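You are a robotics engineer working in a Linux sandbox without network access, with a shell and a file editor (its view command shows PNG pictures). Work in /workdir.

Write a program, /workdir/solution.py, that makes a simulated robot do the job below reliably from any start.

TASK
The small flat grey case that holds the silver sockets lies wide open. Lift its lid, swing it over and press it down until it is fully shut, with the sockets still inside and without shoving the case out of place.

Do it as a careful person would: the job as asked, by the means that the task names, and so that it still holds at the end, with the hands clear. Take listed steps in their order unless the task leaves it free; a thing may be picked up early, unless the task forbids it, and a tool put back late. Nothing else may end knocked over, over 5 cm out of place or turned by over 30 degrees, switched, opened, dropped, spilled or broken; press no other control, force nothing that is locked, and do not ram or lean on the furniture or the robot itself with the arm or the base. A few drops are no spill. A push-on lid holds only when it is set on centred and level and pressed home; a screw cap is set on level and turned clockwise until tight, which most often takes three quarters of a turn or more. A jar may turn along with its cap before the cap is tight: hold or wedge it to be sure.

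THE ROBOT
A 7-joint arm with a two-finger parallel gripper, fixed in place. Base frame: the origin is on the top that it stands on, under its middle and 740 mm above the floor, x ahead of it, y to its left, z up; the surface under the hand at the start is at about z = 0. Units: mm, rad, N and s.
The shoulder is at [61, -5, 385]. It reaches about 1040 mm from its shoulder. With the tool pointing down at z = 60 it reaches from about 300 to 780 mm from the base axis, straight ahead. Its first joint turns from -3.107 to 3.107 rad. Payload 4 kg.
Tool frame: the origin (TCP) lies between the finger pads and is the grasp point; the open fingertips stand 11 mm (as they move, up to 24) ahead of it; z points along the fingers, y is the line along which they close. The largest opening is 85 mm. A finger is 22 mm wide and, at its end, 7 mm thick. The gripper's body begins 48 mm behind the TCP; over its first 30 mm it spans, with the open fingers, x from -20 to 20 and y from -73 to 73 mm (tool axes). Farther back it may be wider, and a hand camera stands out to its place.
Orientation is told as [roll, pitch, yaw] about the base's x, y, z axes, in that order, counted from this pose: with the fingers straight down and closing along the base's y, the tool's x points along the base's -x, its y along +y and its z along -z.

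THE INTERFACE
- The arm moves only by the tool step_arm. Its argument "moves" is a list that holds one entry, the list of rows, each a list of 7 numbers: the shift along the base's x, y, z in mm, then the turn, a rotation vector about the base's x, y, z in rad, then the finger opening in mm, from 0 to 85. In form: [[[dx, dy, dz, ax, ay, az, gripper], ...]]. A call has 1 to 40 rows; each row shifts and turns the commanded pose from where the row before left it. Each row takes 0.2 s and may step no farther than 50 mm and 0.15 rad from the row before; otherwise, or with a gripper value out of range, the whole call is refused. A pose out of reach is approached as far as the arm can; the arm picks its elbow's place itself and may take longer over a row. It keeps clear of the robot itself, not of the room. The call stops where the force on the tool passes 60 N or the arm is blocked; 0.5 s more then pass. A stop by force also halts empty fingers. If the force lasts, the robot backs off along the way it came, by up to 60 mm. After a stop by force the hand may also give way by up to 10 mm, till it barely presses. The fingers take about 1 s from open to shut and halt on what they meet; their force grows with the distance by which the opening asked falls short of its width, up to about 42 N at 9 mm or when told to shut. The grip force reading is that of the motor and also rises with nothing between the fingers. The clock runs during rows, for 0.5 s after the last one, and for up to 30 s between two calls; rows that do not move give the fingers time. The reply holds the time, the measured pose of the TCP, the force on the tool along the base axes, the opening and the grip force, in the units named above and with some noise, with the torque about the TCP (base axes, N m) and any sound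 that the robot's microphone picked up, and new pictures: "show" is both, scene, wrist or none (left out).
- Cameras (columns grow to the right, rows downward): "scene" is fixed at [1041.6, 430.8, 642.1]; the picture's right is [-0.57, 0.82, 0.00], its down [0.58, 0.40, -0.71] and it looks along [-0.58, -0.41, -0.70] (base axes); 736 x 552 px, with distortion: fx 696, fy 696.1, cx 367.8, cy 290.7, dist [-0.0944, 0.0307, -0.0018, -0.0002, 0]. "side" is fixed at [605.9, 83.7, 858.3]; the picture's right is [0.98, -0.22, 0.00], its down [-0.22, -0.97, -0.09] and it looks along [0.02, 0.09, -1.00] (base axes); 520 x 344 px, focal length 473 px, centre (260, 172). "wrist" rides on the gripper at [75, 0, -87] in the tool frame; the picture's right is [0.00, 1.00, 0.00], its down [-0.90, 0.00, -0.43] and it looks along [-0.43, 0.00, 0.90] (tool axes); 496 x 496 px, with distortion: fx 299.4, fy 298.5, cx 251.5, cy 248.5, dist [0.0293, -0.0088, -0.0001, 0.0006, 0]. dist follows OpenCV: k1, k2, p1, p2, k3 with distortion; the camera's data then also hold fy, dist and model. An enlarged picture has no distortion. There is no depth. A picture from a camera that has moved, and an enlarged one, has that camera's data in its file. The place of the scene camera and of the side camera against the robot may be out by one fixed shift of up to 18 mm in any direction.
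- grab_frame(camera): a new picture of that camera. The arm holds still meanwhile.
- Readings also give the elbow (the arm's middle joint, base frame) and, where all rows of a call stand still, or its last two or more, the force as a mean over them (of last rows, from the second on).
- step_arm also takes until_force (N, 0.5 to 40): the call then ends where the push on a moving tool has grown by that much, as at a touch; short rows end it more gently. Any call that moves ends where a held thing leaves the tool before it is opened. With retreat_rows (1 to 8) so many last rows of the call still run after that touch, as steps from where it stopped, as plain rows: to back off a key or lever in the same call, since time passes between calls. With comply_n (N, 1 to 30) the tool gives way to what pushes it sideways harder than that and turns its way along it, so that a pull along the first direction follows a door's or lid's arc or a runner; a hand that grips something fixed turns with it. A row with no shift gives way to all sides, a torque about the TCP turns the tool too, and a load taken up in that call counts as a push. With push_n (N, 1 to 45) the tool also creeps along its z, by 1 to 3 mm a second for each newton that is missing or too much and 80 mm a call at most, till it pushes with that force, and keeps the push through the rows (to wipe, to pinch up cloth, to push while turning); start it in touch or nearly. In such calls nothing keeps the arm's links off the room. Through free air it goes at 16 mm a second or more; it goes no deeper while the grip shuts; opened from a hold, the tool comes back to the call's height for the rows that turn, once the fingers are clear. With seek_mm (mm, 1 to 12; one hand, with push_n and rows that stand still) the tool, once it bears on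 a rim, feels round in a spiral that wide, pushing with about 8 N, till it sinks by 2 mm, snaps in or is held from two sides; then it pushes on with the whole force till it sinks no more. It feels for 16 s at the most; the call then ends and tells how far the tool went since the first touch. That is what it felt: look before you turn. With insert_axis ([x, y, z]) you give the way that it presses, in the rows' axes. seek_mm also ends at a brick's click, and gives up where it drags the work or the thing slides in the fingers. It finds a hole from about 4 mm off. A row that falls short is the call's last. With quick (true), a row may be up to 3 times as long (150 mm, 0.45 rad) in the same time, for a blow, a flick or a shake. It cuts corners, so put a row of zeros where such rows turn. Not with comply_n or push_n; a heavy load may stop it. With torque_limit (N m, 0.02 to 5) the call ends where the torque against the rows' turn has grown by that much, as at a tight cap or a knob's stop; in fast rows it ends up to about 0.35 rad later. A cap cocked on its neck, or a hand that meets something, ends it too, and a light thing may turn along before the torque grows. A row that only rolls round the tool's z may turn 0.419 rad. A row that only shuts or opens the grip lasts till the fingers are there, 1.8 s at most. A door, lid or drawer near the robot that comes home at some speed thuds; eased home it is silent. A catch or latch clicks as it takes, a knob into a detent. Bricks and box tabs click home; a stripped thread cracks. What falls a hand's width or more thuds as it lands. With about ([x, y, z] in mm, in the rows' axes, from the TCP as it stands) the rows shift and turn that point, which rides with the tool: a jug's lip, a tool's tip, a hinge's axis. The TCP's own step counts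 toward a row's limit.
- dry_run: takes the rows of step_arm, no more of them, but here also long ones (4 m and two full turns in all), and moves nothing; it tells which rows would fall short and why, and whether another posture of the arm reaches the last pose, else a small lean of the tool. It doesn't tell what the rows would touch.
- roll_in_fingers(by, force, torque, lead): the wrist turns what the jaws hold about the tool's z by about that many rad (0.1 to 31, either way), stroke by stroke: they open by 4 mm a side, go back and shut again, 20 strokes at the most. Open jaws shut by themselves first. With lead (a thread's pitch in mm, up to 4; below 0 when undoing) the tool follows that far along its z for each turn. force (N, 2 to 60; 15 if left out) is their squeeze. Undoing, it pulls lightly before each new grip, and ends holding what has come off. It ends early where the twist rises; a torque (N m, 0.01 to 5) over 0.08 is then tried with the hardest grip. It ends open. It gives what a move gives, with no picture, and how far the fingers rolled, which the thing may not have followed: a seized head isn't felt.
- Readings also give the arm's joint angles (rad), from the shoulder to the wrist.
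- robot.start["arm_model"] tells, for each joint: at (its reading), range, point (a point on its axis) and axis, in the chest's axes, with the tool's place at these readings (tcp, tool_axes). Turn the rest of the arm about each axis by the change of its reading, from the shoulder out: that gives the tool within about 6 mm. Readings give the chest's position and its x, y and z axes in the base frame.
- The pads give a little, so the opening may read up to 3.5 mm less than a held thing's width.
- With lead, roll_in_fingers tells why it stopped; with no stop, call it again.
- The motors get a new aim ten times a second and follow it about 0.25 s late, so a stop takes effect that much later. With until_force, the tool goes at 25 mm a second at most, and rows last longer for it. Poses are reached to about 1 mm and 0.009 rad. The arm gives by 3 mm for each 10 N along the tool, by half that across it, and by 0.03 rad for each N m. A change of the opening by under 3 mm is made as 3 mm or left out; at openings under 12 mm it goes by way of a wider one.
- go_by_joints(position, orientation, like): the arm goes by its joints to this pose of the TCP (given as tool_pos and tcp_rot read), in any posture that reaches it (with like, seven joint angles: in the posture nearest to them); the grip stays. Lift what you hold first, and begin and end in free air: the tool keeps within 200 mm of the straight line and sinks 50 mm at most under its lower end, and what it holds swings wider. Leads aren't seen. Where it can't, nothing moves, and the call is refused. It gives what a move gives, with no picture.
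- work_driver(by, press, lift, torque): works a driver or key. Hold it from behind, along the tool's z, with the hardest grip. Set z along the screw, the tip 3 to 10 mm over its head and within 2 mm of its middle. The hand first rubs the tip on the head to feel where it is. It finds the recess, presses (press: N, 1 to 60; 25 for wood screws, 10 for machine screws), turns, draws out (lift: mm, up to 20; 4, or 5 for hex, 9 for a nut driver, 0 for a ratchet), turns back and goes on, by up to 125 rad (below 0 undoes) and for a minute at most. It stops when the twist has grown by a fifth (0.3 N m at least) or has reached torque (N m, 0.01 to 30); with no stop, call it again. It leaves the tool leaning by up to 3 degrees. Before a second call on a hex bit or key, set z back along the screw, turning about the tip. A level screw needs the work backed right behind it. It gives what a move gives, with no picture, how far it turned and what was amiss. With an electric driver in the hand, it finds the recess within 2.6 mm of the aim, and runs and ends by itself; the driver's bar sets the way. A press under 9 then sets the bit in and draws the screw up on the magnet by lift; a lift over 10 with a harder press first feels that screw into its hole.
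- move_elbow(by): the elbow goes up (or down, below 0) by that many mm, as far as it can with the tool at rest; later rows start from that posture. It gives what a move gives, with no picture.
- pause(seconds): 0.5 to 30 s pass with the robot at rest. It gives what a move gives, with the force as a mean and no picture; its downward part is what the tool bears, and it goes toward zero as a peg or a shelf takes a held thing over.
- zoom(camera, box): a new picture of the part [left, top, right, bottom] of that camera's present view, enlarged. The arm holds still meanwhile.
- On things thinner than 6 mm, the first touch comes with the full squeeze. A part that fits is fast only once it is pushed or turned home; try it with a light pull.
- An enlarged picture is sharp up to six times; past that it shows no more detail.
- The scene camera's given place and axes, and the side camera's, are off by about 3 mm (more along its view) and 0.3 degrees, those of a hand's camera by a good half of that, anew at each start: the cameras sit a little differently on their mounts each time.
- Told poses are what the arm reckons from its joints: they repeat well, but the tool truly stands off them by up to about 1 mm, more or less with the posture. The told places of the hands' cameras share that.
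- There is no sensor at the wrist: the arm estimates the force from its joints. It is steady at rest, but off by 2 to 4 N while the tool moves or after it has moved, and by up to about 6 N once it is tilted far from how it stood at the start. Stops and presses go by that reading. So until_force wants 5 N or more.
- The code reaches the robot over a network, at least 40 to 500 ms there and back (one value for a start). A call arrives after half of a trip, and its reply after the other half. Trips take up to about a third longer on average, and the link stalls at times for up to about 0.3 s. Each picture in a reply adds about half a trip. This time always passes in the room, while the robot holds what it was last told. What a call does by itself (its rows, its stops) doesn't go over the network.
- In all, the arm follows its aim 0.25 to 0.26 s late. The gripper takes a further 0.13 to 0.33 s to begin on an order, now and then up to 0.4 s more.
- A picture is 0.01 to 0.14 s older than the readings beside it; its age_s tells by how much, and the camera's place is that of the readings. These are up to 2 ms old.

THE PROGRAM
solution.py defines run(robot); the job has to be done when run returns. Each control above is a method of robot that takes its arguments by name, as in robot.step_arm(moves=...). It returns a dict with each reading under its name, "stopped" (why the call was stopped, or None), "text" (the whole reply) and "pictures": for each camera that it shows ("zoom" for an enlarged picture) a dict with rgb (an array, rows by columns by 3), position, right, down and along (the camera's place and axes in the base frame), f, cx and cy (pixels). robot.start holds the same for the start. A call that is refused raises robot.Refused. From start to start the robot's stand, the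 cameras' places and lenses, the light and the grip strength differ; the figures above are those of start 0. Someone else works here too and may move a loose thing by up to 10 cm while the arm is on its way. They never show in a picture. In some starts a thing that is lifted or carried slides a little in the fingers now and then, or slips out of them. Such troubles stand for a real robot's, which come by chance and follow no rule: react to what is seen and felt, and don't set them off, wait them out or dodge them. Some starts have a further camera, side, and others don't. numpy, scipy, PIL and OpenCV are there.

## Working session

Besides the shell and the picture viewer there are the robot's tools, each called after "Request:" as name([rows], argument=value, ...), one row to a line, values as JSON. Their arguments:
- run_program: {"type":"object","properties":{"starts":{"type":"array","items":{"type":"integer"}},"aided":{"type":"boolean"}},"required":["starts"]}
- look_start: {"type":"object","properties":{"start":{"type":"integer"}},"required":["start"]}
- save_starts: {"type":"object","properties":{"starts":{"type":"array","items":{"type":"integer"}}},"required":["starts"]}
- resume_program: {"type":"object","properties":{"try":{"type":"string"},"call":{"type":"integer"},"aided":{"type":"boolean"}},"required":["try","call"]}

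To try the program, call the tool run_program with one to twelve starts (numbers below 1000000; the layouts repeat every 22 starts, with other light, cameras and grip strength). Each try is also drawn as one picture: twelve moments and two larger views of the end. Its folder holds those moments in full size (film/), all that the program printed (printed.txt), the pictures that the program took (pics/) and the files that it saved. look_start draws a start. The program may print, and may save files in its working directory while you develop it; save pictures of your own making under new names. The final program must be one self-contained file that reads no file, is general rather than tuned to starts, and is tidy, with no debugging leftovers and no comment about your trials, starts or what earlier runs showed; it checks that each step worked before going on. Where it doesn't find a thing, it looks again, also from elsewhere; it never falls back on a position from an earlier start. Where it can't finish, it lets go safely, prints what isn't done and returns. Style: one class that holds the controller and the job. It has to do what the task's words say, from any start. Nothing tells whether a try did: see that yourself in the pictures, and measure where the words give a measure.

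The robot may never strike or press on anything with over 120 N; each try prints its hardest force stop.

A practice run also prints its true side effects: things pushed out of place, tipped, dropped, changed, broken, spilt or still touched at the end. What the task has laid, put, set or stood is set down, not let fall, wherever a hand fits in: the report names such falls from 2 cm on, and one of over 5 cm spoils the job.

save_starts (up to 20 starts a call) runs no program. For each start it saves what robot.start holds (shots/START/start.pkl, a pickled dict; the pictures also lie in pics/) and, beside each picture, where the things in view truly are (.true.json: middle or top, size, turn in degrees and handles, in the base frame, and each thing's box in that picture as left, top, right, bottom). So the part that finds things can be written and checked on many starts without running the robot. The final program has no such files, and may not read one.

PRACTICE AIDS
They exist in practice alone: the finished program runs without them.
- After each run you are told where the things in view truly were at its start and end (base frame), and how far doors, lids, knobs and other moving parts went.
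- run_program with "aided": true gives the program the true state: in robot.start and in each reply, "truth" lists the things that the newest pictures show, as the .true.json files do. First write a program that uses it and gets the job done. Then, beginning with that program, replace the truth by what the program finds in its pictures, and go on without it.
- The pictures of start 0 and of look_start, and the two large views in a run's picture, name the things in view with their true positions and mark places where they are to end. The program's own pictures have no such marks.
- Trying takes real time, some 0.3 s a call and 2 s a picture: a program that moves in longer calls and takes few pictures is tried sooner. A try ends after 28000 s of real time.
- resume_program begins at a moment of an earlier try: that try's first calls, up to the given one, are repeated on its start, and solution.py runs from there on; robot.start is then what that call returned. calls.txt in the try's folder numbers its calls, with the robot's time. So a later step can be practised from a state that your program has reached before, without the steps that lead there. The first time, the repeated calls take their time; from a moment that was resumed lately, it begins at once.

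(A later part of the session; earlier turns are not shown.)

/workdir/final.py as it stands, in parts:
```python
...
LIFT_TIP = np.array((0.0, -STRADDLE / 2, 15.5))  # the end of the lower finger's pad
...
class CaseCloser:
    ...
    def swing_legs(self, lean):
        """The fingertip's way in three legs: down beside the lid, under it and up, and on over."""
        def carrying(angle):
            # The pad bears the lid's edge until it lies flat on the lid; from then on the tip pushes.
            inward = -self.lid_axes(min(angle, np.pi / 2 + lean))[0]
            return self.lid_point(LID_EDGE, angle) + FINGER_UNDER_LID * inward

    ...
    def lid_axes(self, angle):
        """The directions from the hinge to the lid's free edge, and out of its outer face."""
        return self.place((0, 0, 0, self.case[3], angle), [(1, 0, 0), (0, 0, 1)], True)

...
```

```bash
cd /workdir && cat final.py && cat devtail.py && ls
```

```text
"""Shut the open socket case: find it, lift its lid on one finger, swing it over and press it home.

The case is found by fitting an edge model of it to the pictures. A "case" is the array
[x, y, z, yaw, angle]: a point on the hinge axis in line with the catch, the heading from the hinge
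to the front of the tray, and the lid's angle (0 is shut). Points of the case are given as
(along that heading, along the hinge, up) from that point, with the lid shut. Units: mm, rad, N.
"""
import cv2
import numpy as np
from scipy.spatial.transform import Rotation

# The shape of the case. A profile lists the (height, inset) of a shell's outline, from its rim on.
HINGE_HEIGHT = 12.0
OUTLINE = np.array([(4, -33.5), (3.3, -18), (2.8, 21), (3.3, 60), (4, 69.5), (9.5, 71), (18, 67.5),
                    (39, 61), (66.5, 53.8), (75.5, 49.6), (81, 41.8), (83.3, 29), (82, 1), (80.4, -28.5),
                    (78.5, -43.6), (71.5, -48), (53, -45.2), (14.5, -41.2), (6, -39)])
MIDDLE, HALF_SIZE = np.array((41.0, 8.0)), np.array((40.0, 54.0))
TRAY_PROFILE = ((-1, 0), (-7.8, 0), (-11, 2.6), (-12, 5.5))
LID_PROFILE = ((0.6, 1.4), (5.2, 0), (11, 2.1), (11.8, 8.5), (13.8, 24.5))
WALL = 2.0
TAB = np.array([(18.4, 73.6, -1.7), (17.5, 89, -1.7), (53.5, 82, -1.7), (53.8, 63.6, -1.7)])
TAB_SLOT = np.array([(22, 78.8, -1.7), (22.3, 83.4, -1.7), (50.5, 78.7, -1.7), (50, 73.3, -1.7),
                     (22, 78.8, -1.7)])
KNUCKLES, KNUCKLE_RADIUS = ((-27.5, -12), (29, 45)), 1.6
LID_EDGE = (80.0, 8.0, 12.5)        # the middle of the lid's free edge, on its outer face
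PRESS_POINT = (68.0, 2.0, 13.0)     # on the outer face, just behind the catch

# Lid angles.
WIDE_OPEN = np.radians(165)
HALFWAY = np.radians(125)           # the lid is checked here, while it still lies on the finger
SWUNG_OVER = np.radians(45)
PRESSABLE = np.radians(55)
SHUT = np.radians(2)                # a lid that only rests on its catch stands twice as high
ANY_ANGLE = np.radians(np.r_[0:10:2, 10:170:5])

# Seeing.
BENCH = ((200, 1080), (-520, 720))  # the ranges of x and y that are searched
LIKELY, SURE = 0.26, 0.32           # scores of a fit: worth a closer look, and fit to act on

# The hand. Points are in the tool frame; -y is the lower side of the leaning hand.
UP = np.array((0.0, 0.0, 1.0))
TOOL_DOWN = np.diag((-1.0, 1.0, -1.0))
CAMERA = np.array((75.0, 0.0, -87.0))
CLEAR_SIGHT = np.array((-0.17, 0.0, 0.985))     # a line of sight that passes beside the fingers
OPEN, STRADDLE, CLOSED = 85.0, 70.0, 0.0
LIFT_TIP = np.array((0.0, -STRADDLE / 2, 15.5))  # the end of the lower finger's pad
PRESS_TIP = np.array((0.0, -7.0, 24.0))          # the lowest edge of the closed fingers
LEANS = np.radians((45, 38, 52, 30, 60))         # from the vertical, the preferred one first
FINGER_UNDER_LID = 10.0
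ATTEMPTS = 6


class CaseCloser:
    """Finds the socket case and shuts it."""

    class Setback(Exception):
        """A step did not work; the job goes on from a fresh look."""

    def __init__(self, robot):
        self.robot = robot
        self.case = None
        self.opening = OPEN
        self.presses = 0
        self.take_pose(robot.start)

    # ---------------------------------------------------------------- the job

    def run(self):
        trouble = None
        for _ in range(ATTEMPTS):
            try:
                self.locate()
                if self.case[4] > PRESSABLE:
                    self.swing_lid_over()
                self.press_lid_home()
            except (self.Setback, self.robot.Refused) as problem:
                trouble = problem
                print(f"Setback: {problem}.")
                self.withdraw()
            else:
                self.withdraw()
                print("Done: the socket case is shut and the hand is clear.")
                return
        print(f"Not done: the socket case is not known to be shut ({trouble}).")

    def locate(self):
        """Finds the case and measures it from above with the hand's camera."""
        for guess in self.places_to_look():
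            for _ in range(3):
                self.go_above(guess)
                score, seen = self.search(self.picture("wrist"), guess)
                if score >= SURE and np.linalg.norm(seen[:2] - guess[:2]) < 40:
                    self.case = seen
                    return
                if score < LIKELY:
                    break
                guess = seen
        raise self.Setback("the case is not to be seen")

    def places_to_look(self):
        """Where the case was last seen, then where any camera suggests, then all along the bench."""
        if self.case is not None:
            yield self.case
        sightings = [self.search(self.picture(camera)) for camera in self.robot.start["pictures"]]
        for score, seen in sorted(sightings, key=lambda sighting: -sighting[0]):
            if score >= LIKELY:
                yield seen
        for bearing in (0.0, 0.45, -0.45, 0.9, -0.9):
            yield np.array((680 * np.cos(bearing), 680 * np.sin(bearing), HINGE_HEIGHT, bearing, WIDE_OPEN))

    def swing_lid_over(self):
        """Slides the lower finger under the lid's free edge and carries it round the hinge."""
        lean = self.choose_lean(lambda lean: np.vstack(self.swing_legs(lean)), LIFT_TIP)
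        attitude = self.attitude(self.case[3], lean)

        hover, ready = self.swing_legs(lean)[0] - attitude @ LIFT_TIP
        self.travel([hover], attitude, STRADDLE)
        self.recheck("the case has moved", self.near(self.case[4]))
        ready = self.swing_legs(lean)[0][1] - attitude @ LIFT_TIP
        self.travel([ready], attitude, STRADDLE, step=6, until_force=9)
        self.recheck("the case has moved", self.near(self.case[4]))

        attitude = self.attitude(self.case[3], lean)
        _, lift, swing = (leg - attitude @ LIFT_TIP for leg in self.swing_legs(lean))
        raised = min(self.case[4], HALFWAY)
        self.travel(lift, attitude, STRADDLE, step=6)
        score, seen = self.fit(self.picture("wrist"), self.case, [*self.near(raised), WIDE_OPEN])
        if score < LIKELY or seen[4] > raised + 0.2:
            self.move([*lift[::-1], ready], attitude, STRADDLE, step=6)
            raise self.Setback("the lid did not rise with the finger")
        self.travel(swing, attitude, STRADDLE, step=6)
        self.case[4] = 0.0

    def swing_legs(self, lean):
        """The fingertip's way in three legs: down beside the lid, under it and up, and on over."""
        def carrying(angle):
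            # The pad bears the lid's edge until it lies flat on the lid; from then on the tip pushes.
            inward = -self.lid_axes(min(angle, np.pi / 2 + lean))[0]
            return self.lid_point(LID_EDGE, angle) + FINGER_UNDER_LID * inward

        def arc(first, last):
            return [carrying(a) for a in np.linspace(first, last, 2 + int((first - last) / 0.07))]

        start = min(self.case[4], WIDE_OPEN)
        raised = min(start, HALFWAY)
        ahead = self.lid_axes(0.0)[0]
        under = carrying(start) + 4.0 * self.lid_axes(start)[1] - 2.0 * ahead
        under[2] = max(under[2], 5.0 + 7.0 * np.sin(lean))
        ready = under - 32.0 * ahead
        return (np.array([ready + 60.0 * UP, ready]), np.array([under, *arc(start, raised)]),
                np.array(arc(raised, SWUNG_OVER)[1:]))

    def press_lid_home(self):
        """Presses the lid behind its catch with the closed fingers, lets go and sees that it stays down."""
        lean = self.choose_lean(lambda _: self.press_way(0.0), PRESS_TIP)
        attitude = self.attitude(self.case[3], lean)
        viewpoint = self.viewpoint(self.lid_point((*MIDDLE, 0.0), 0.0), attitude, 215.0)
        self.travel([viewpoint], attitude, CLOSED)
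        self.recheck("the case has moved", ANY_ANGLE)
        if self.case[4] > PRESSABLE:
            raise self.Setback("the lid is not swung over")

        force = min(15.0 + 6.0 * self.presses, 30.0)
        way = self.press_way(depth=0.6 * force) - attitude @ PRESS_TIP
        self.travel(way[:1], attitude, CLOSED, step=20)
        self.presses += 1
        heard = self.move(way[1:], attitude, CLOSED, step=1.5, until_force=force)["heard"]
        self.move([self.position + 25.0 * UP], attitude, CLOSED, step=6)
        self.travel([viewpoint], attitude, CLOSED)
        self.recheck("the case has moved", ANY_ANGLE)
        gap = abs(np.degrees(self.case[4]))
        print(f"Pressed the lid: {'the catch clicked' if 'click' in heard else 'no click'}, "
              f"and the lid stands at {gap:.1f} degrees.")
        if self.case[4] > SHUT:
            raise self.Setback("the lid did not stay down")

    def press_way(self, depth):
        """The fingertips' way from over the lid round the hinge, and on below the shut lid's top."""
        angle = max(self.case[4], 0.0)
        over = self.lid_point(PRESS_POINT, angle) + 10.0 * self.lid_axes(angle)[1]
        arc = [self.lid_point(PRESS_POINT, a) for a in np.linspace(angle, 0.0, 2 + int(angle / 0.1))]
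        return np.array([over, *arc, arc[-1] - depth * UP])

    def recheck(self, complaint, angles):
        """Measures the case anew from where the hand is; it has to be where it was."""
        score, seen = self.fit(self.picture("wrist"), self.case, angles)
        if score < SURE:
            raise self.Setback(complaint)
        self.case = seen

    def withdraw(self):
        """Lifts the hand straight up, well clear of everything on the bench, and opens it."""
        try:
            if self.position[2] < 170.0:
                self.move([np.array((*self.position[:2], 190.0))], self.axes, self.opening, step=20)
            self.move([self.position], self.axes, OPEN)
        except self.robot.Refused as problem:
            print(f"The hand could not be withdrawn: {problem}.")

    # ---------------------------------------------------------------- the arm

    def take_pose(self, reply):
        """Takes the measured pose as the commanded one."""
        self.position = np.array(reply["tool_pos"], float)
        self.axes = self.measured_axes(reply)

    @staticmethod
    def measured_axes(reply):
        return Rotation.from_euler("xyz", reply["tcp_rot"]).as_matrix() @ TOOL_DOWN

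    @staticmethod
    def attitude(heading, lean):
        """Tool axes with the fingers leaning toward the heading, one over the other."""
        ahead = np.array((np.cos(heading), np.sin(heading), 0.0))
        y, z = np.cos(lean) * ahead + np.sin(lean) * UP, np.sin(lean) * ahead - np.cos(lean) * UP
        return np.column_stack((np.cross(y, z), y, z))

    @staticmethod
    def viewpoint(target, attitude, distance):
        """The tool position from which the hand's camera has a clear sight of the target."""
        return target - attitude @ (distance * CLEAR_SIGHT + CAMERA)

    def rows(self, way, attitude, opening, step):
        """Rows from the commanded pose through the points of the way; the turn is made on the first leg."""
        rows, at = [], self.position
        turn = Rotation.from_matrix(attitude @ self.axes.T).as_rotvec()
        for point in way:
            count = int(max(np.linalg.norm(point - at) / step, np.linalg.norm(turn) / 0.1)) + 1
            rows += [[*map(float, np.r_[point - at, turn] / count), opening]] * count
            at, turn = point, np.zeros(3)
        return rows

    def move(self, way, attitude, opening, step=30.0, **options):
        """Runs the way; the reply's "heard" holds all the sounds along it."""
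        rows, heard = self.rows(way, attitude, opening, step), ""
        self.opening = opening
        for first in range(0, len(rows), 40):
            reply = self.robot.step_arm(moves=[rows[first:first + 40]], **options)
            heard += str(reply.get("heard") or "")
            if reply["stopped"]:
                self.take_pose(reply)
                break
        else:
            self.position, self.axes = np.array(way[-1]), attitude
        return {**reply, "heard": heard}

    def travel(self, way, attitude, opening, **options):
        """Runs a way on which nothing should hold the hand back, and sees that it got there."""
        for leg in (way, way[-1:]):
            reply = self.move(leg, attitude, opening, **options)
            if reply["stopped"]:
                raise self.Setback(f"the arm was stopped ({reply['stopped']})")
            askew = Rotation.from_matrix(self.measured_axes(reply) @ attitude.T).magnitude()
            if np.linalg.norm(reply["tool_pos"] - way[-1]) < 3.0 and askew < 0.04:
                return
            self.take_pose(self.robot.pause(seconds=0.5))
        raise self.Setback("the hand did not get to its place")

    def go_above(self, case):
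        """Brings the hand's camera high over that place, with the arm's elbow up."""
        bearing, distance = np.arctan2(case[1], case[0]), np.hypot(*case[:2])
        attitude = self.attitude(bearing, np.interp(distance, (450, 650, 900, 1050), (0, 0.44, 0.44, 0.7)))
        position = self.viewpoint(case[:3], attitude, 340.0)
        try:
            self.take_pose(self.robot.go_by_joints(
                position=position.tolist(),
                orientation=Rotation.from_matrix(attitude @ TOOL_DOWN.T).as_euler("xyz").tolist(),
                like=[float(bearing), 0.6, 0.0, 1.8, 0.0, 0.4, 1.57]))
        except self.robot.Refused:
            self.take_pose(self.move([position], attitude, OPEN))

    def choose_lean(self, way_for, tip):
        """The first lean of the hand with which that point of the fingers can follow its whole way."""
        for lean in LEANS:
            attitude = self.attitude(self.case[3], lean)
            rows = self.rows(way_for(lean) - attitude @ tip, attitude, self.opening, step=1000.0)
            turning = len(rows) - len(way_for(lean)) + 1
            rows[:turning] = [[*(turning * part for part in rows[0][:6]), self.opening]]
            if not self.robot.dry_run(moves=[rows]).get("would fall short"):
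                return lean
        raise self.Setback("the lid is out of the arm's reach")

    # ---------------------------------------------------------------- the case's geometry

    @staticmethod
    def place(case, points, on_lid):
        """Points of the case in the base frame, for one case or a stack of them."""
        x, y, z, yaw, angle = (np.asarray(case)[..., k, None] for k in range(5))
        a, b, h = np.asarray(points, float).T
        cos, sin = np.where(on_lid, np.cos(angle), 1.0), np.where(on_lid, np.sin(angle), 0.0)
        a, h = a * cos - h * sin, a * sin + h * cos
        return np.stack((x + a * np.cos(yaw) - b * np.sin(yaw), y + a * np.sin(yaw) + b * np.cos(yaw), z + h), -1)

    def lid_point(self, point, angle):
        """Where a point of the lid is when the lid stands at that angle."""
        return self.place((*self.case[:2], HINGE_HEIGHT, self.case[3], angle), [point], True)[0]

    def lid_axes(self, angle):
        """The directions from the hinge to the lid's free edge, and out of its outer face."""
        return self.place((0, 0, 0, self.case[3], angle), [(1, 0, 0), (0, 0, 1)], True)

    @staticmethod
    def near(angle):
        return angle + np.radians((-4, -2, 0, 2, 4))

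    @staticmethod
    def ring(height, inset):
        flat = MIDDLE + (OUTLINE - MIDDLE) * (1 - inset / HALF_SIZE)
        return np.column_stack((flat, np.full(len(flat), height)))

    @staticmethod
    def dashes(line, spacing):
        """Evenly spaced dashes along a line, each as its two ends."""
        length = np.r_[0, np.cumsum(np.linalg.norm(np.diff(line, axis=0), axis=1))]
        at = np.arange(spacing / 2, length[-1] - 1, spacing)
        return np.array([[np.interp(at + end, length, c) for c in line.T] for end in (0, 1)]).transpose(2, 0, 1)

    def silhouette(self, picture, case, solid, on_lid):
        """A convex part's outline, as a line on the case and as a polygon in the picture."""
        pixels = self.project(picture, self.place(case, solid, on_lid))
        hull = cv2.convexHull(pixels, returnPoints=False).ravel()
        return solid[np.r_[hull, hull[0]]], pixels[hull]

    def visible_edges(self, picture, case, spacing):
        """Dashes along the edges that this camera would see, and which of them are on the lid."""
        eye = np.asarray(picture["position"]) - case[:3]
        eye_angle = np.arctan2(eye[2], eye[:2] @ (np.cos(case[3]), np.sin(case[3])))
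        lines, covers = [(TAB, False), (TAB_SLOT, False)], {}
        for on_lid, profile in ((False, TRAY_PROFILE), (True, LID_PROFILE)):
            shell = np.vstack([self.ring(*level) for level in profile])
            outline, covers[on_lid] = self.silhouette(picture, case, shell, on_lid)
            lines.append((outline, on_lid))
            if eye_angle < case[4]:
                rim = self.ring(profile[0][0], WALL)
                lines.append((np.vstack((rim, rim[:1])), on_lid))
        lid_in_front = bool(eye_angle > case[4] / 2)
        parts = []
        for line, on_lid in lines:
            dashes = self.dashes(line, spacing)
            if on_lid != lid_in_front:
                pixels = self.project(picture, self.place(case, dashes[:, 0], on_lid))
                dashes = dashes[[cv2.pointPolygonTest(covers[lid_in_front], tuple(p), False) < 0 for p in pixels]]
            parts.append((dashes, on_lid))
        circle = KNUCKLE_RADIUS * np.exp(2j * np.pi * np.arange(12) / 12)
        for ends in KNUCKLES:
            barrel = np.array([(c.real, end, c.imag) for c in circle for end in ends])
            parts.append((self.dashes(self.silhouette(picture, case, barrel, False)[0], spacing / 2), False))
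        return (np.concatenate([dashes for dashes, _ in parts]),
                np.concatenate([np.full(len(dashes), on_lid) for dashes, on_lid in parts]))

    # ---------------------------------------------------------------- seeing

    def picture(self, camera):
        picture = self.robot.grab_frame(camera=camera)["pictures"][camera]
        return {**picture, "edges": self.edge_field(picture["rgb"])}

    @staticmethod
    def project(picture, points):
        ray = points - np.asarray(picture["position"])
        depth = np.maximum(ray @ picture["along"], 1.0)
        x, y = (np.clip(ray @ picture[axis] / depth, -1.5, 1.5) for axis in ("right", "down"))
        if picture.get("dist") is not None:
            k1, k2, p1, p2, k3 = picture["dist"]
            r2 = x * x + y * y
            gain = 1 + r2 * (k1 + r2 * (k2 + r2 * k3))
            x, y = (x * gain + 2 * p1 * x * y + p2 * (r2 + 2 * x * x),
                    y * gain + 2 * p2 * x * y + p1 * (r2 + 2 * y * y))
        fx, fy = picture["f"], picture.get("fy", picture["f"])
        return np.stack((fx * x + picture["cx"], fy * y + picture["cy"]), -1).astype(np.float32)

    @staticmethod
    def edge_field(rgb):
        """For each pixel the gradient's doubled angle, as a vector whose length hardly depends on the light."""
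        image = cv2.GaussianBlur(np.log(rgb.astype(np.float32) + 20), (0, 0), 0.8)
        gx, gy = cv2.Sobel(image, -1, 1, 0) / 8, cv2.Sobel(image, -1, 0, 1) / 8
        xx, yy, xy = (gx * gx).mean(2), (gy * gy).mean(2), (gx * gy).mean(2)
        norm = xx + yy + cv2.GaussianBlur(xx + yy, (0, 0), 2.5) + 0.012 ** 2
        return np.dstack((xx - yy, 2 * xy)) / norm[..., None]

    @staticmethod
    def edge_code(direction):
        """What the edge field holds on an edge that runs in that direction."""
        doubled = 2 * np.arctan2(direction[:, 1], direction[:, 0])
        return -np.column_stack((np.cos(doubled), np.sin(doubled))).astype(np.float32)

    def scores(self, picture, cases, spacing=4.0):
        """How well the picture bears out each of a stack of cases that lie close together."""
        typical = cases.mean(0)
        dashes, on_lid = self.visible_edges(picture, typical, spacing)
        first, second = (self.project(picture, self.place(typical, dashes[:, end], on_lid)) for end in (0, 1))
        pixels = self.project(picture, self.place(cases, dashes[:, 0], on_lid))
        found = cv2.remap(picture["edges"], pixels, None, cv2.INTER_LINEAR)
        return (found * self.edge_code(second - first)).sum(2).mean(1)

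    def polish(self, picture, case):
        """Climbs to the nearest best fit; gives (score, case)."""
        random = np.random.default_rng(0)
        spread = np.diag(np.square((1.0, 1.0, 0.7, 0.02, 0.02)))
        for _ in range(7):
            tries = random.multivariate_normal(case, spread, 70)
            best = tries[np.argsort(-self.scores(picture, tries))[:8]]
            spread = (best - case).T @ (best - case) / len(best) + 0.1 * spread
            case = best.mean(0)
        return float(self.scores(picture, case[None])[0]), case

    def fit(self, picture, guess, angles, shift=7.0, turns=(0.0,)):
        """The best (score, case) within that shift of the guess, over these lid angles and turns."""
        steps = np.arange(-shift, shift + 0.5)
        grid = np.zeros((len(steps) ** 2, 5))
        grid[:, :2] = np.stack(np.meshgrid(steps, steps), -1).reshape(-1, 2)
        seeds = []
        for angle in angles:
            for turn in turns:
                cases = grid + (*guess[:2], HINGE_HEIGHT, guess[3] + turn, angle)
                scores = self.scores(picture, cases, spacing=6.0)
                seeds.append((scores.max(), cases[scores.argmax()]))
        seeds.sort(key=lambda seed: -seed[0])
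        return max((self.polish(picture, case) for _, case in seeds[:3]), key=lambda fit: fit[0])

    def search(self, picture, guess=None):
        """The best (score, case) in a picture: near the guess if it is there, else anywhere on the bench."""
        turns = (-0.04, 0.0, 0.04)
        fits = [] if guess is None else [self.fit(picture, guess, [guess[4]], 20.0, turns)]
        for angle in (WIDE_OPEN, SHUT, np.pi / 2):
            if not fits or max(score for score, _ in fits) < SURE:
                fits += [self.fit(picture, rough, [angle], 4.0, turns) for rough in self.scan(picture, angle)]
        best = max(fits, key=lambda fit: fit[0])
        return max(best, self.fit(picture, best[1], ANY_ANGLE, 3.0), key=lambda fit: fit[0])

    def scan(self, picture, angle, count=4):
        """The likeliest rough poses on the whole bench of a case with its lid at that angle.

        The picture is laid flat at several heights; each dash of the model votes in the layer of its own height.
        """
        cell, layer_height, margin = 4.0, 8.0, 36
        xs, ys = (np.arange(low, high, cell / 2) for low, high in BENCH)
        ground = np.stack(np.meshgrid(xs, ys), -1)
        rows, columns = ground[::2, ::2].shape[:2]
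        layers = {}

        def layer(level):
            if level not in layers:
                pixels = self.project(picture, np.dstack((ground, np.full(ground.shape[:2], level * layer_height))))
                flat = cv2.remap(picture["rgb"], pixels, None, cv2.INTER_LINEAR, borderMode=cv2.BORDER_REPLICATE)
                in_view = ((pixels > 0) & (pixels < picture["rgb"].shape[1::-1])).all(2)
                field = cv2.GaussianBlur(self.edge_field(flat) * in_view[..., None], (0, 0), 0.8)[::2, ::2]
                layers[level] = np.pad(field.transpose(2, 0, 1), ((0, 0), (margin, margin), (margin, margin)))
            return layers[level]

        eye, sight = np.asarray(picture["position"]), np.asarray(picture["along"])
        centre = eye + sight * (HINGE_HEIGHT - eye[2]) / min(sight[2], -0.3)
        best, best_yaw = np.zeros((rows, columns)), np.zeros((rows, columns))
        for yaw in np.radians(np.arange(-180, 180, 5)):
            case = np.array((*centre[:2], HINGE_HEIGHT, yaw, angle))
            dashes, on_lid = self.visible_edges(picture, case, 9.0)
            first, second = (self.place(case, dashes[:, end], on_lid) for end in (0, 1))
            second = eye + (second - eye) * ((first[:, 2] - eye[2]) / (second[:, 2] - eye[2]))[:, None]
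            cells = np.rint((first - centre)[:, :2] / cell).astype(int) + margin
            votes = np.zeros((rows, columns), np.float32)
            for (i, j), height, code in zip(cells, first[:, 2], self.edge_code(second - first) / len(first)):
                field = layer(round(height / layer_height))[:, j:j + rows, i:i + columns]
                votes += code[0] * field[0] + code[1] * field[1]
            best_yaw[votes > best] = yaw
            best = np.maximum(best, votes)
        poses = []
        for _ in range(count):
            j, i = np.unravel_index(best.argmax(), best.shape)
            poses.append(np.array((xs[2 * i], ys[2 * j], HINGE_HEIGHT, best_yaw[j, i], angle)))
            best[max(j - 2, 0):j + 3, max(i - 2, 0):i + 3] = 0
        return poses


def run(robot):
    CaseCloser(robot).run()


import sys as _sys
_log = open('dev.log', 'w')
def _wrap(name, fmt):
    f = getattr(CaseCloser, name)
    def g(self, *a, **k):
        r = f(self, *a, **k)
        caller = _sys._getframe(1).f_code.co_name
        if name != 'fit' or caller in ('recheck', 'swing_lid_over'):
            print(name, caller, fmt(self, r), file=_log, flush=True)
        return r
    setattr(CaseCloser, name, g)
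_f = lambda s, r: '%.3f %.1f %.1f %.1f %.1f %.1f' % (r[0], *r[1][:3], *np.degrees(r[1][3:]))
_wrap('fit', _f); _wrap('search', _f)
_wrap('choose_lean', lambda s, r: round(np.degrees(r)))
_wrap('move', lambda s, r: (r['time'], np.round(np.array(r['tool_pos']) - s.position, 1).tolist(), r['force'], r['joint angles'], r['heard'], r['stopped']))
aided.py
calib.pkl
calib.py
calib2.pkl
calib2.py
data.py
devtail.py
explore1.py
final.py
mech1.py
mech2.py
mont.py
o1
o2
pics
rect.py
runs
shots
solution.py
start0
t1.py
t2.py
vis.py
vis2.py
```

```bash
cd /workdir && diff final.py solution.py; ls runs; cat runs/008*start0*/printed.txt 2>/dev/null | head -40
```

```text
474a475,509
> 
> 
> def run(robot):
>     c = CaseCloser(robot)
>     def truth():
>         r = robot.grab_frame(camera='wrist')
>         t = {o['name']: o for o in r['truth']}
>         l = t['socket case lid']; ax = np.array(l['axis'])
>         yaw = np.arctan2(ax[0], -ax[1])
>         p = np.array(l['pivot'])
>         return np.array([p[0] + 12 * np.sin(yaw), p[1] - 12 * np.cos(yaw), 12, yaw, np.radians(l['now'])])
>     l = [o for o in robot.start['truth'] if o['name'] == 'socket case lid'][0]
>     c.go_above(np.array([l['pivot'][0], 150, 12, 0, 0]))
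>     sets = {707: [(45, 10, 10), (45, 14, 14), (45, 14, 9)], 757: [(45, 17, 11), (52, 14, 14), (52, 17, 11)], 657: [(38, 13, 8), (45, 12, 8), (45, 17, 17)]}
>     for lean_d, d0, d1 in sets[int(l['pivot'][0])]:
>         out = []
>         for ea, ez in [(-4, -1), (-4, 2), (-2, 0), (0, 0), (2, 0), (4, -1), (4, 2)]:
>             T = truth(); c.case = T.copy(); c.case[0] += ea
>             lean = np.radians(lean_d); att = c.attitude(T[3], lean)
>             def carry(a):
>                 d = np.interp(a, np.radians([120, 165]), [d1, d0])
>                 return c.lid_point(LID_EDGE, a) - d * c.lid_axes(min(a, np.pi / 2 + lean))[0] + ez * UP
>             under = carry(WIDE_OPEN) - 5 * UP - c.lid_axes(0)[0]; under[2] = max(under[2], 3 + 7 * np.sin(lean) + ez)
>             ready = under - 25 * c.lid_axes(0)[0]
>             o = att @ LIFT_TIP
>             if c.position[2] > 100: c.move([ready + 50 * UP - o], att, STRADDLE)
>             c.move([ready - o], att, STRADDLE, step=12)
>             c.move([under - o], att, STRADDLE, step=6); T0 = truth()
>             arc = [carry(a) - o for a in np.radians(np.linspace(165, 120, 12))]
>             c.move(arc, att, STRADDLE, step=6); T1 = truth()
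>             back = att[:, 2] * 12
>             c.move([p - back * k / 11 for k, p in enumerate(arc[::-1])] + [ready - o], att, STRADDLE, step=8)
>             out.append('%+d,%+d: %.0f/%.0f (%.0f>%.0f)' % (ea, ez, T0[0] - T[0], T1[0] - T[0], np.degrees(T[4]), np.degrees(T1[4])))
>         print(lean_d, d0, d1, ' | '.join(out))
>     c.withdraw()
003_start1
004_start2
005_start0
005_start1
005_start2
005_start3
005_start4
005_start5
005_start6
005_start7
006_start10
006_start12
006_start13
006_start8
006_start9
007_start14
007_start15
007_start16
008_start0
008_start1
008_start2
45 17 11 -4,-1: 0/2 (165>123) | -4,+2: 0/1 (165>121) | -2,+0: 0/1 (165>121) | +0,+0: 0/1 (165>119) | +2,+0: 0/1 (165>118) | +4,-1: 0/1 (165>117) | +4,+2: 2/4 (165>118)
52 14 14 -4,-1: 0/0 (165>122) | -4,+2: 0/1 (165>121) | -2,+0: 0/0 (165>121) | +0,+0: 0/1 (165>120) | +2,+0: 0/-0 (165>118) | +4,-1: 0/1 (165>118) | +4,+2: 0/1 (165>116)
52 17 11 -4,-1: 0/0 (165>123) | -4,+2: 0/1 (165>123) | -2,+0: 0/-0 (165>121) | +0,+0: 0/0 (165>119) | +2,+0: 0/1 (165>118) | +4,-1: 0/1 (165>117) | +4,+2: 2/3 (165>118)
```

View /workdir/start0/pics/000_scene.png

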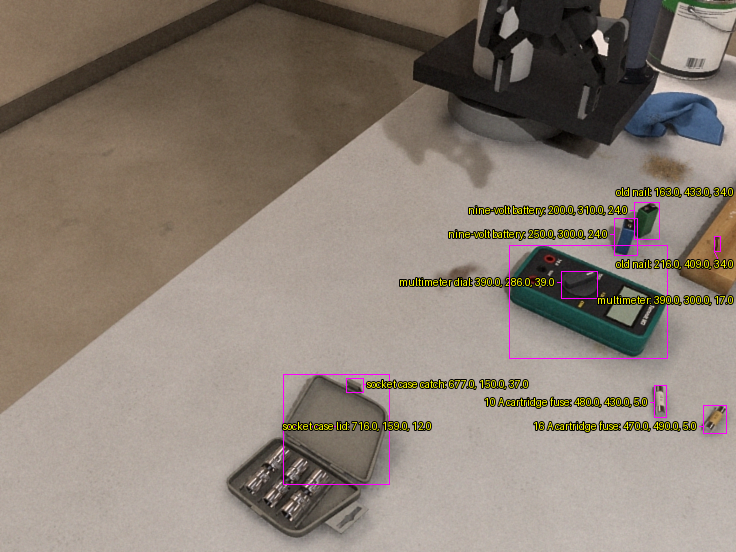

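```bash
cd /workdir && python3 - <<'EOF'
s = open('final.py').read()
def rep(a, b):
    global s
    assert s.count(a) == 1, a
    s = s.replace(a, b)
rep("LEANS = np.radians((45, 38, 52, 30, 60)) ", "LEANS = np.radians((52, 45, 38, 60, 30)) ")
rep("FINGER_UNDER_LID = 10.0", "FINGER_UNDER_LID = 14.0")
rep("""        under = carrying(start) + 4.0 * self.lid_axes(start)[1] - 2.0 * ahead
        under[2] = max(under[2], 5.0 + 7.0 * np.sin(lean))
""", """        under = carrying(start) + 5.0 * self.lid_axes(start)[1] - 2.0 * ahead
        under[2] = max(under[2], 3.5 + 7.0 * np.sin(lean))
""")
rep("""        hover, ready = self.swing_legs(lean)[0] - attitude @ LIFT_TIP
""", """        hover = self.swing_legs(lean)[0][0] - attitude @ LIFT_TIP
""")
rep("""        gap = abs(np.degrees(self.case[4]))
        print(f"Pressed the lid: {'the catch clicked' if 'click' in heard else 'no click'}, "
              f"and the lid stands at {gap:.1f} degrees.")
""", """        print(f"Pressed the lid: {'the catch clicked' if 'click' in heard else 'no click'}, "
              f"and the lid stands at {abs(np.degrees(self.case[4])):.1f} degrees.")
""")
open('final.py', 'w').write(s)
EOF
cat final.py devtail.py > solution.py
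```

```text
(no output)
```

Request:
run_program(starts=[17,18,19,20,21,22])

```text
start 17: the program ran to its end; ended at 92 s after 55 calls; force stops 0; side effects: none; picture: runs/009_start17/film.png
truly, at the start (base frame, mm): socket case lid middle [666.0, 159.0, 12.0], turned to 165.0 degrees (shut 0.0, open 165.0); socket case catch middle [627.0, 150.0, 37.0], turned to -0.0 degrees (shut 0.0, open 25.0); 8 mm socket middle [733.0, 130.0, 11.0], turned -90.0 degrees; 11 mm socket middle [733.0, 154.0, 11.0], turned -90.0 degrees; 10 mm socket middle [764.0, 130.0, 11.0], turned 90.0 degrees; 13 mm socket middle [733.0, 178.0, 11.0], turned -90.0 degrees; 12 mm socket middle [764.0, 154.0, 11.0], turned 90.0 degrees; socket case middle [750.0, 170.0, 6.0], turned 90.0 degrees; 14 mm socket middle [764.0, 178.0, 12.0], turned 90.0 degrees
truly, at the end (base frame, mm): socket case lid middle [666.0, 159.0, 12.0], turned to 165.0 degrees (shut 0.0, open 165.0); socket case catch middle [627.0, 150.0, 37.0], turned to -0.0 degrees (shut 0.0, open 25.0); 11 mm socket middle [733.0, 154.0, 11.0], turned -90.0 degrees; 8 mm socket middle [733.0, 130.0, 11.0], turned -90.0 degrees; 13 mm socket middle [733.0, 178.0, 11.0], turned -90.0 degrees; socket case middle [750.0, 170.0, 6.0], turned 90.0 degrees; 14 mm socket middle [764.0, 178.0, 12.0], turned 90.0 degrees; 12 mm socket middle [764.0, 154.0, 11.0], turned 90.0 degrees; 10 mm socket middle [764.0, 130.0, 11.0], turned 90.0 degrees; 3 mm hex key middle [809.0, 267.0, 17.0], turned 16.0 degrees; 6 mm hex key middle [800.0, 278.0, 12.0], turned 16.0 degrees; 2.5 mm hex key middle [815.0, 267.0, 17.0], turned 16.0 degrees; 2.2 mm hex key middle [819.0, 267.0, 17.0], turned 16.0 degrees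; 5 mm hex key middle [809.0, 278.0, 12.0], turned 16.0 degrees; 2 mm hex key middle [822.0, 267.0, 17.0], turned 16.0 degrees; hex key holder middle [803.0, 280.0, 9.0], turned 16.0 degrees
truly, parts that move: socket case lid turns from 0 (shut) to 165 (open) degrees: 165 at the start, 165 to 165 on the way, 165 at the end; socket case catch turns from 0 (shut) to 25 (open) degrees: -0 at the start, -0 to -0 on the way, -0 at the end
Setback: the lid is not swung over.
Setback: the case has moved.
Setback: the case has moved.
Setback: the case has moved.
Setback: the case has moved.
Setback: the case has moved.
Not done: the socket case is not known to be shut (the case has moved).

start 18: the program ran to its end; ended at 38 s after 23 calls; force stops 0; side effects: none; picture: runs/009_start18/film.png
truly, at the start (base frame, mm): socket case lid middle [666.0, 159.0, 12.0], turned to 165.0 degrees (shut 0.0, open 165.0); multimeter dial middle [340.0, 286.0, 39.0], turned to -60.0 degrees (shut -60.0, open 60.0); nine-volt battery middle [200.0, 300.0, 24.0], turned 14.0 degrees; old nail middle [166.0, 409.0, 34.0], turned -5.0 degrees; multimeter middle [340.0, 300.0, 17.0], turned 0.0 degrees; nine-volt battery middle [150.0, 310.0, 24.0], turned -21.0 degrees; old nail middle [113.0, 433.0, 34.0], turned -5.0 degrees; 10 A cartridge fuse middle [430.0, 430.0, 5.0], turned 22.0 degrees; 16 A cartridge fuse middle [420.0, 490.0, 5.0], turned -9.0 degrees; pine batten middle [50.0, 430.0, 15.0], turned -5.0 degrees; slotted screw middle [218.0, 613.0, 41.0], turned 9.0 degrees; junction box cover middle [260.0, 620.0, 41.0], turned 9.0 degrees; slotted screw middle [302.0, 627.0, 41.0], turned 9.0 degrees; junction box middle [260.0, 620.0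, 20.0], turned 9.0 degrees; mending plate middle [-30.0, 437.0, 31.0], turned -5.0 degrees
truly, at the end (base frame, mm): socket case lid middle [750.0, 159.0, 22.0], turned to -0.0 degrees (shut 0.0, open 165.0); 8 mm socket middle [735.0, 131.0, 11.0], turned -90.0 degrees; 11 mm socket middle [735.0, 155.0, 11.0], turned -90.0 degrees; 13 mm socket middle [735.0, 180.0, 12.0], turned -90.0 degrees; 10 mm socket middle [766.0, 131.0, 11.0], turned 90.0 degrees; 12 mm socket middle [766.0, 155.0, 11.0], turned 90.0 degrees; socket case middle [752.0, 170.0, 6.0], turned 90.0 degrees; 14 mm socket middle [766.0, 176.0, 12.0], turned 90.0 degrees; socket case catch middle [794.0, 150.0, 9.0], turned to -0.0 degrees (shut 0.0, open 25.0); 3 mm hex key middle [809.0, 267.0, 17.0], turned 16.0 degrees; 2.5 mm hex key middle [815.0, 267.0, 17.0], turned 16.0 degrees; 6 mm hex key middle [800.0, 278.0, 12.0], turned 16.0 degrees; 2.2 mm hex key middle [819.0, 267.0, 17.0], turned 16.0 degrees; 2 mm hex key middle [822.0, 267.0, 17.0], turned 16.0 degrees; 5 mm hex key middle [809.0, 278.0, 12.0], turned 16.0 degrees; 1.5 mm hex key middle [826.0, 268.0, 17.0], turned 16.0 degrees
truly, parts that move: socket case lid turns from 0 (shut) to 165 (open) degrees: 165 at the start, -0 to 165 on the way, -0 at the end; multimeter dial turns from -60 (shut) to 60 (open) degrees: -60 at the start, -60 to -60 on the way, -60 at the end; socket case catch turns from 0 (shut) to 25 (open) degrees: -0 at the start, -0 to -0 on the way, -0 at the end
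Pressed the lid: the catch clicked, and the lid stands at 0.0 degrees.
Done: the socket case is shut and the hand is clear.

start 19: the program ran to its end; ended at 60 s after 30 calls; force stops 0; side effects: none; picture: runs/009_start19/film.png
truly, at the start (base frame, mm): socket case lid middle [666.0, 159.0, 12.0], turned to 165.0 degrees (shut 0.0, open 165.0)
truly, at the end (base frame, mm): socket case lid middle [750.0, 159.0, 22.0], turned to -0.0 degrees (shut 0.0, open 165.0); 8 mm socket middle [736.0, 131.0, 11.0], turned -90.0 degrees; 11 mm socket middle [736.0, 155.0, 11.0], turned -90.0 degrees; 13 mm socket middle [736.0, 181.0, 12.0], turned -90.0 degrees; 10 mm socket middle [767.0, 131.0, 11.0], turned 90.0 degrees; socket case middle [753.0, 171.0, 6.0], turned 90.0 degrees; 12 mm socket middle [767.0, 155.0, 11.0], turned 90.0 degrees; 14 mm socket middle [767.0, 177.0, 12.0], turned 90.0 degrees; socket case catch middle [795.0, 150.0, 9.0], turned to -0.0 degrees (shut 0.0, open 25.0); 3 mm hex key middle [809.0, 267.0, 17.0], turned 16.0 degrees; 2.5 mm hex key middle [815.0, 267.0, 17.0], turned 16.0 degrees; 6 mm hex key middle [800.0, 278.0, 12.0], turned 16.0 degrees; 2.2 mm hex key middle [819.0, 267.0, 17.0], turned 16.0 degrees; 2 mm hex key middle [822.0, 267.0, 17.0], turned 16.0 degrees; 5 mm hex key middle [809.0, 278.0, 12.0], turned 16.0 degrees; 1.5 mm hex key middle [826.0, 268.0, 17.0], turned 16.0 degrees
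truly, parts that move: socket case lid turns from 0 (shut) to 165 (open) degrees: 165 at the start, -0 to 165 on the way, -0 at the end; socket case catch turns from 0 (shut) to 25 (open) degrees: -0 at the start, -0 to -0 on the way, -0 at the end
Setback: the lid is not swung over.
Pressed the lid: the catch clicked, and the lid stands at 0.3 degrees.
Done: the socket case is shut and the hand is clear.

start 20: the program ran to its end; ended at 58 s after 23 calls; force stops 0; side effects: none; picture: runs/009_start20/film.png
truly, at the start (base frame, mm): socket case lid middle [666.0, 159.0, 12.0], turned to 165.0 degrees (shut 0.0, open 165.0); socket case catch middle [627.0, 150.0, 37.0], turned to -0.0 degrees (shut 0.0, open 25.0); 8 mm socket middle [733.0, 130.0, 11.0], turned -90.0 degrees; 11 mm socket middle [733.0, 154.0, 11.0], turned -90.0 degrees; 10 mm socket middle [764.0, 130.0, 11.0], turned 90.0 degrees; 13 mm socket middle [733.0, 178.0, 11.0], turned -90.0 degrees; socket case middle [750.0, 170.0, 6.0], turned 90.0 degrees; 12 mm socket middle [764.0, 154.0, 11.0], turned 90.0 degrees; 14 mm socket middle [764.0, 178.0, 12.0], turned 90.0 degrees; multimeter dial middle [340.0, 286.0, 39.0], turned to -60.0 degrees (shut -60.0, open 60.0)
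truly, at the end (base frame, mm): socket case lid middle [749.0, 159.0, 22.0], turned to -0.0 degrees (shut 0.0, open 165.0); 8 mm socket middle [734.0, 130.0, 11.0], turned -90.0 degrees; 11 mm socket middle [734.0, 154.0, 11.0], turned -90.0 degrees; 13 mm socket middle [734.0, 180.0, 12.0], turned -90.0 degrees; 10 mm socket middle [765.0, 130.0, 11.0], turned 90.0 degrees; socket case middle [751.0, 170.0, 6.0], turned 90.0 degrees; 12 mm socket middle [765.0, 154.0, 11.0], turned 90.0 degrees; 14 mm socket middle [765.0, 176.0, 12.0], turned 90.0 degrees; socket case catch middle [793.0, 150.0, 9.0], turned to -0.0 degrees (shut 0.0, open 25.0); 3 mm hex key middle [809.0, 267.0, 17.0], turned 16.0 degrees; 2.5 mm hex key middle [815.0, 267.0, 17.0], turned 16.0 degrees; 6 mm hex key middle [800.0, 278.0, 12.0], turned 16.0 degrees; 2.2 mm hex key middle [819.0, 267.0, 17.0], turned 16.0 degrees; 2 mm hex key middle [822.0, 267.0, 17.0], turned 16.0 degrees; 5 mm hex key middle [809.0, 278.0, 12.0], turned 16.0 degrees; 1.5 mm hex key middle [826.0, 268.0, 17.0], turned 16.0 degrees
truly, parts that move: socket case lid turns from 0 (shut) to 165 (open) degrees: 165 at the start, -0 to 165 on the way, -0 at the end; socket case catch turns from 0 (shut) to 25 (open) degrees: -0 at the start, -0 to -0 on the way, -0 at the end; multimeter dial turns from -60 (shut) to 60 (open) degrees: -60 at the start, -60 to -60 on the way, -60 at the end
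Pressed the lid: the catch clicked, and the lid stands at 0.1 degrees.
Done: the socket case is shut and the hand is clear.

start 21: the program ran to its end; ended at 41 s after 23 calls; force stops 0; side effects: none; picture: runs/009_start21/film.png
truly, at the start (base frame, mm): socket case lid middle [666.0, 159.0, 12.0], turned to 165.0 degrees (shut 0.0, open 165.0); multimeter dial middle [340.0, 286.0, 39.0], turned to -60.0 degrees (shut -60.0, open 60.0); 10 A cartridge fuse middle [430.0, 430.0, 5.0], turned 22.0 degrees; multimeter middle [340.0, 300.0, 17.0], turned 0.0 degrees; 16 A cartridge fuse middle [420.0, 490.0, 5.0], turned -9.0 degrees; old nail middle [166.0, 409.0, 34.0], turned -5.0 degrees; slotted screw middle [302.0, 627.0, 41.0], turned 9.0 degrees; nine-volt battery middle [200.0, 300.0, 24.0], turned 14.0 degrees; junction box cover middle [260.0, 620.0, 41.0], turned 9.0 degrees; slotted screw middle [218.0, 613.0, 41.0], turned 9.0 degrees; old nail middle [113.0, 433.0, 34.0], turned -5.0 degrees; nine-volt battery middle [150.0, 310.0, 24.0], turned -21.0 degrees; junction box middle [260.0, 620.0, 20.0], turned 9.0 degrees; pine batten middle [50.0, 430.0, 15.0], turned -5.0 degrees; cross-head screw middle [0.0, 434.0, 29.0], turned -5.0 degrees; steel parts dish middle [340.0, 750.0, 21.0], turned 0.0 degrees
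truly, at the end (base frame, mm): socket case lid middle [750.0, 159.0, 22.0], turned to -0.0 degrees (shut 0.0, open 165.0); 8 mm socket middle [735.0, 131.0, 11.0], turned -90.0 degrees; 11 mm socket middle [736.0, 155.0, 11.0], turned -90.0 degrees; 13 mm socket middle [736.0, 180.0, 12.0], turned -90.0 degrees; 10 mm socket middle [766.0, 131.0, 11.0], turned 90.0 degrees; 12 mm socket middle [767.0, 155.0, 11.0], turned 90.0 degrees; socket case middle [753.0, 170.0, 6.0], turned 90.0 degrees; 14 mm socket middle [767.0, 176.0, 12.0], turned 90.0 degrees; socket case catch middle [794.0, 150.0, 9.0], turned to -0.0 degrees (shut 0.0, open 25.0); 3 mm hex key middle [809.0, 267.0, 17.0], turned 16.0 degrees; 2.5 mm hex key middle [815.0, 267.0, 17.0], turned 16.0 degrees; 6 mm hex key middle [800.0, 278.0, 12.0], turned 16.0 degrees; 2.2 mm hex key middle [819.0, 267.0, 17.0], turned 16.0 degrees; 2 mm hex key middle [822.0, 267.0, 17.0], turned 16.0 degrees; 5 mm hex key middle [809.0, 278.0, 12.0], turned 16.0 degrees; 1.5 mm hex key middle [826.0, 268.0, 17.0], turned 16.0 degrees
truly, parts that move: socket case lid turns from 0 (shut) to 165 (open) degrees: 165 at the start, -0 to 165 on the way, -0 at the end; multimeter dial turns from -60 (shut) to 60 (open) degrees: -60 at the start, -60 to -60 on the way, -60 at the end; socket case catch turns from 0 (shut) to 25 (open) degrees: -0 at the start, -0 to -0 on the way, -0 at the end
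Pressed the lid: the catch clicked, and the lid stands at 1.0 degrees.
Done: the socket case is shut and the hand is clear.

start 22: the program ran to its end; ended at 71 s after 37 calls; force stops 0; side effects: none; picture: runs/009_start22/film.png
truly, at the start (base frame, mm): socket case lid middle [716.0, 159.0, 12.0], turned to 165.0 degrees (shut 0.0, open 165.0); multimeter dial middle [390.0, 286.0, 39.0], turned to -60.0 degrees (shut -60.0, open 60.0); multimeter middle [390.0, 300.0, 17.0], turned 0.0 degrees; 10 A cartridge fuse middle [480.0, 430.0, 5.0], turned 22.0 degrees; nine-volt battery middle [250.0, 300.0, 24.0], turned 14.0 degrees; 16 A cartridge fuse middle [470.0, 490.0, 5.0], turned -9.0 degrees; old nail middle [216.0, 409.0, 34.0], turned -5.0 degrees; nine-volt battery middle [200.0, 310.0, 24.0], turned -21.0 degrees; old nail middle [163.0, 433.0, 34.0], turned -5.0 degrees; socket case catch middle [677.0, 150.0, 37.0], turned to -0.0 degrees (shut 0.0, open 25.0); junction box cover middle [310.0, 620.0, 41.0], turned 9.0 degrees; junction box middle [310.0, 620.0, 20.0], turned 9.0 degrees; pine batten middle [100.0, 430.0, 15.0], turned -5.0 degrees
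truly, at the end (base frame, mm): socket case lid middle [800.0, 158.0, 22.0], turned to -0.0 degrees (shut 0.0, open 165.0); 8 mm socket middle [785.0, 130.0, 11.0], turned -90.0 degrees; 11 mm socket middle [785.0, 154.0, 11.0], turned -90.0 degrees; 13 mm socket middle [785.0, 180.0, 12.0], turned -90.0 degrees; 10 mm socket middle [816.0, 130.0, 11.0], turned 90.0 degrees; 12 mm socket middle [816.0, 154.0, 11.0], turned 90.0 degrees; socket case middle [802.0, 170.0, 6.0], turned 90.0 degrees; 14 mm socket middle [816.0, 176.0, 12.0], turned 90.0 degrees; socket case catch middle [844.0, 150.0, 9.0], turned to -0.0 degrees (shut 0.0, open 25.0); 3 mm hex key middle [859.0, 267.0, 17.0], turned 16.0 degrees; 2.5 mm hex key middle [865.0, 267.0, 17.0], turned 16.0 degrees; 2.2 mm hex key middle [869.0, 267.0, 17.0], turned 16.0 degrees; 6 mm hex key middle [850.0, 278.0, 12.0], turned 16.0 degrees; 2 mm hex key middle [872.0, 267.0, 17.0], turned 16.0 degrees; 5 mm hex key middle [859.0, 278.0, 12.0], turned 16.0 degrees; 1.5 mm hex key middle [876.0, 268.0, 17.0], turned 16.0 degrees
truly, parts that move: socket case lid turns from 0 (shut) to 165 (open) degrees: 165 at the start, -0 to 165 on the way, -0 at the end; multimeter dial turns from -60 (shut) to 60 (open) degrees: -60 at the start, -60 to -60 on the way, -60 at the end; socket case catch turns from 0 (shut) to 25 (open) degrees: -0 at the start, -0 to -0 on the way, -0 at the end
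Setback: the lid is not swung over.
Setback: the lid is not swung over.
Pressed the lid: the catch clicked, and the lid stands at 0.2 degrees.
Done: the socket case is shut and the hand is clear.
```

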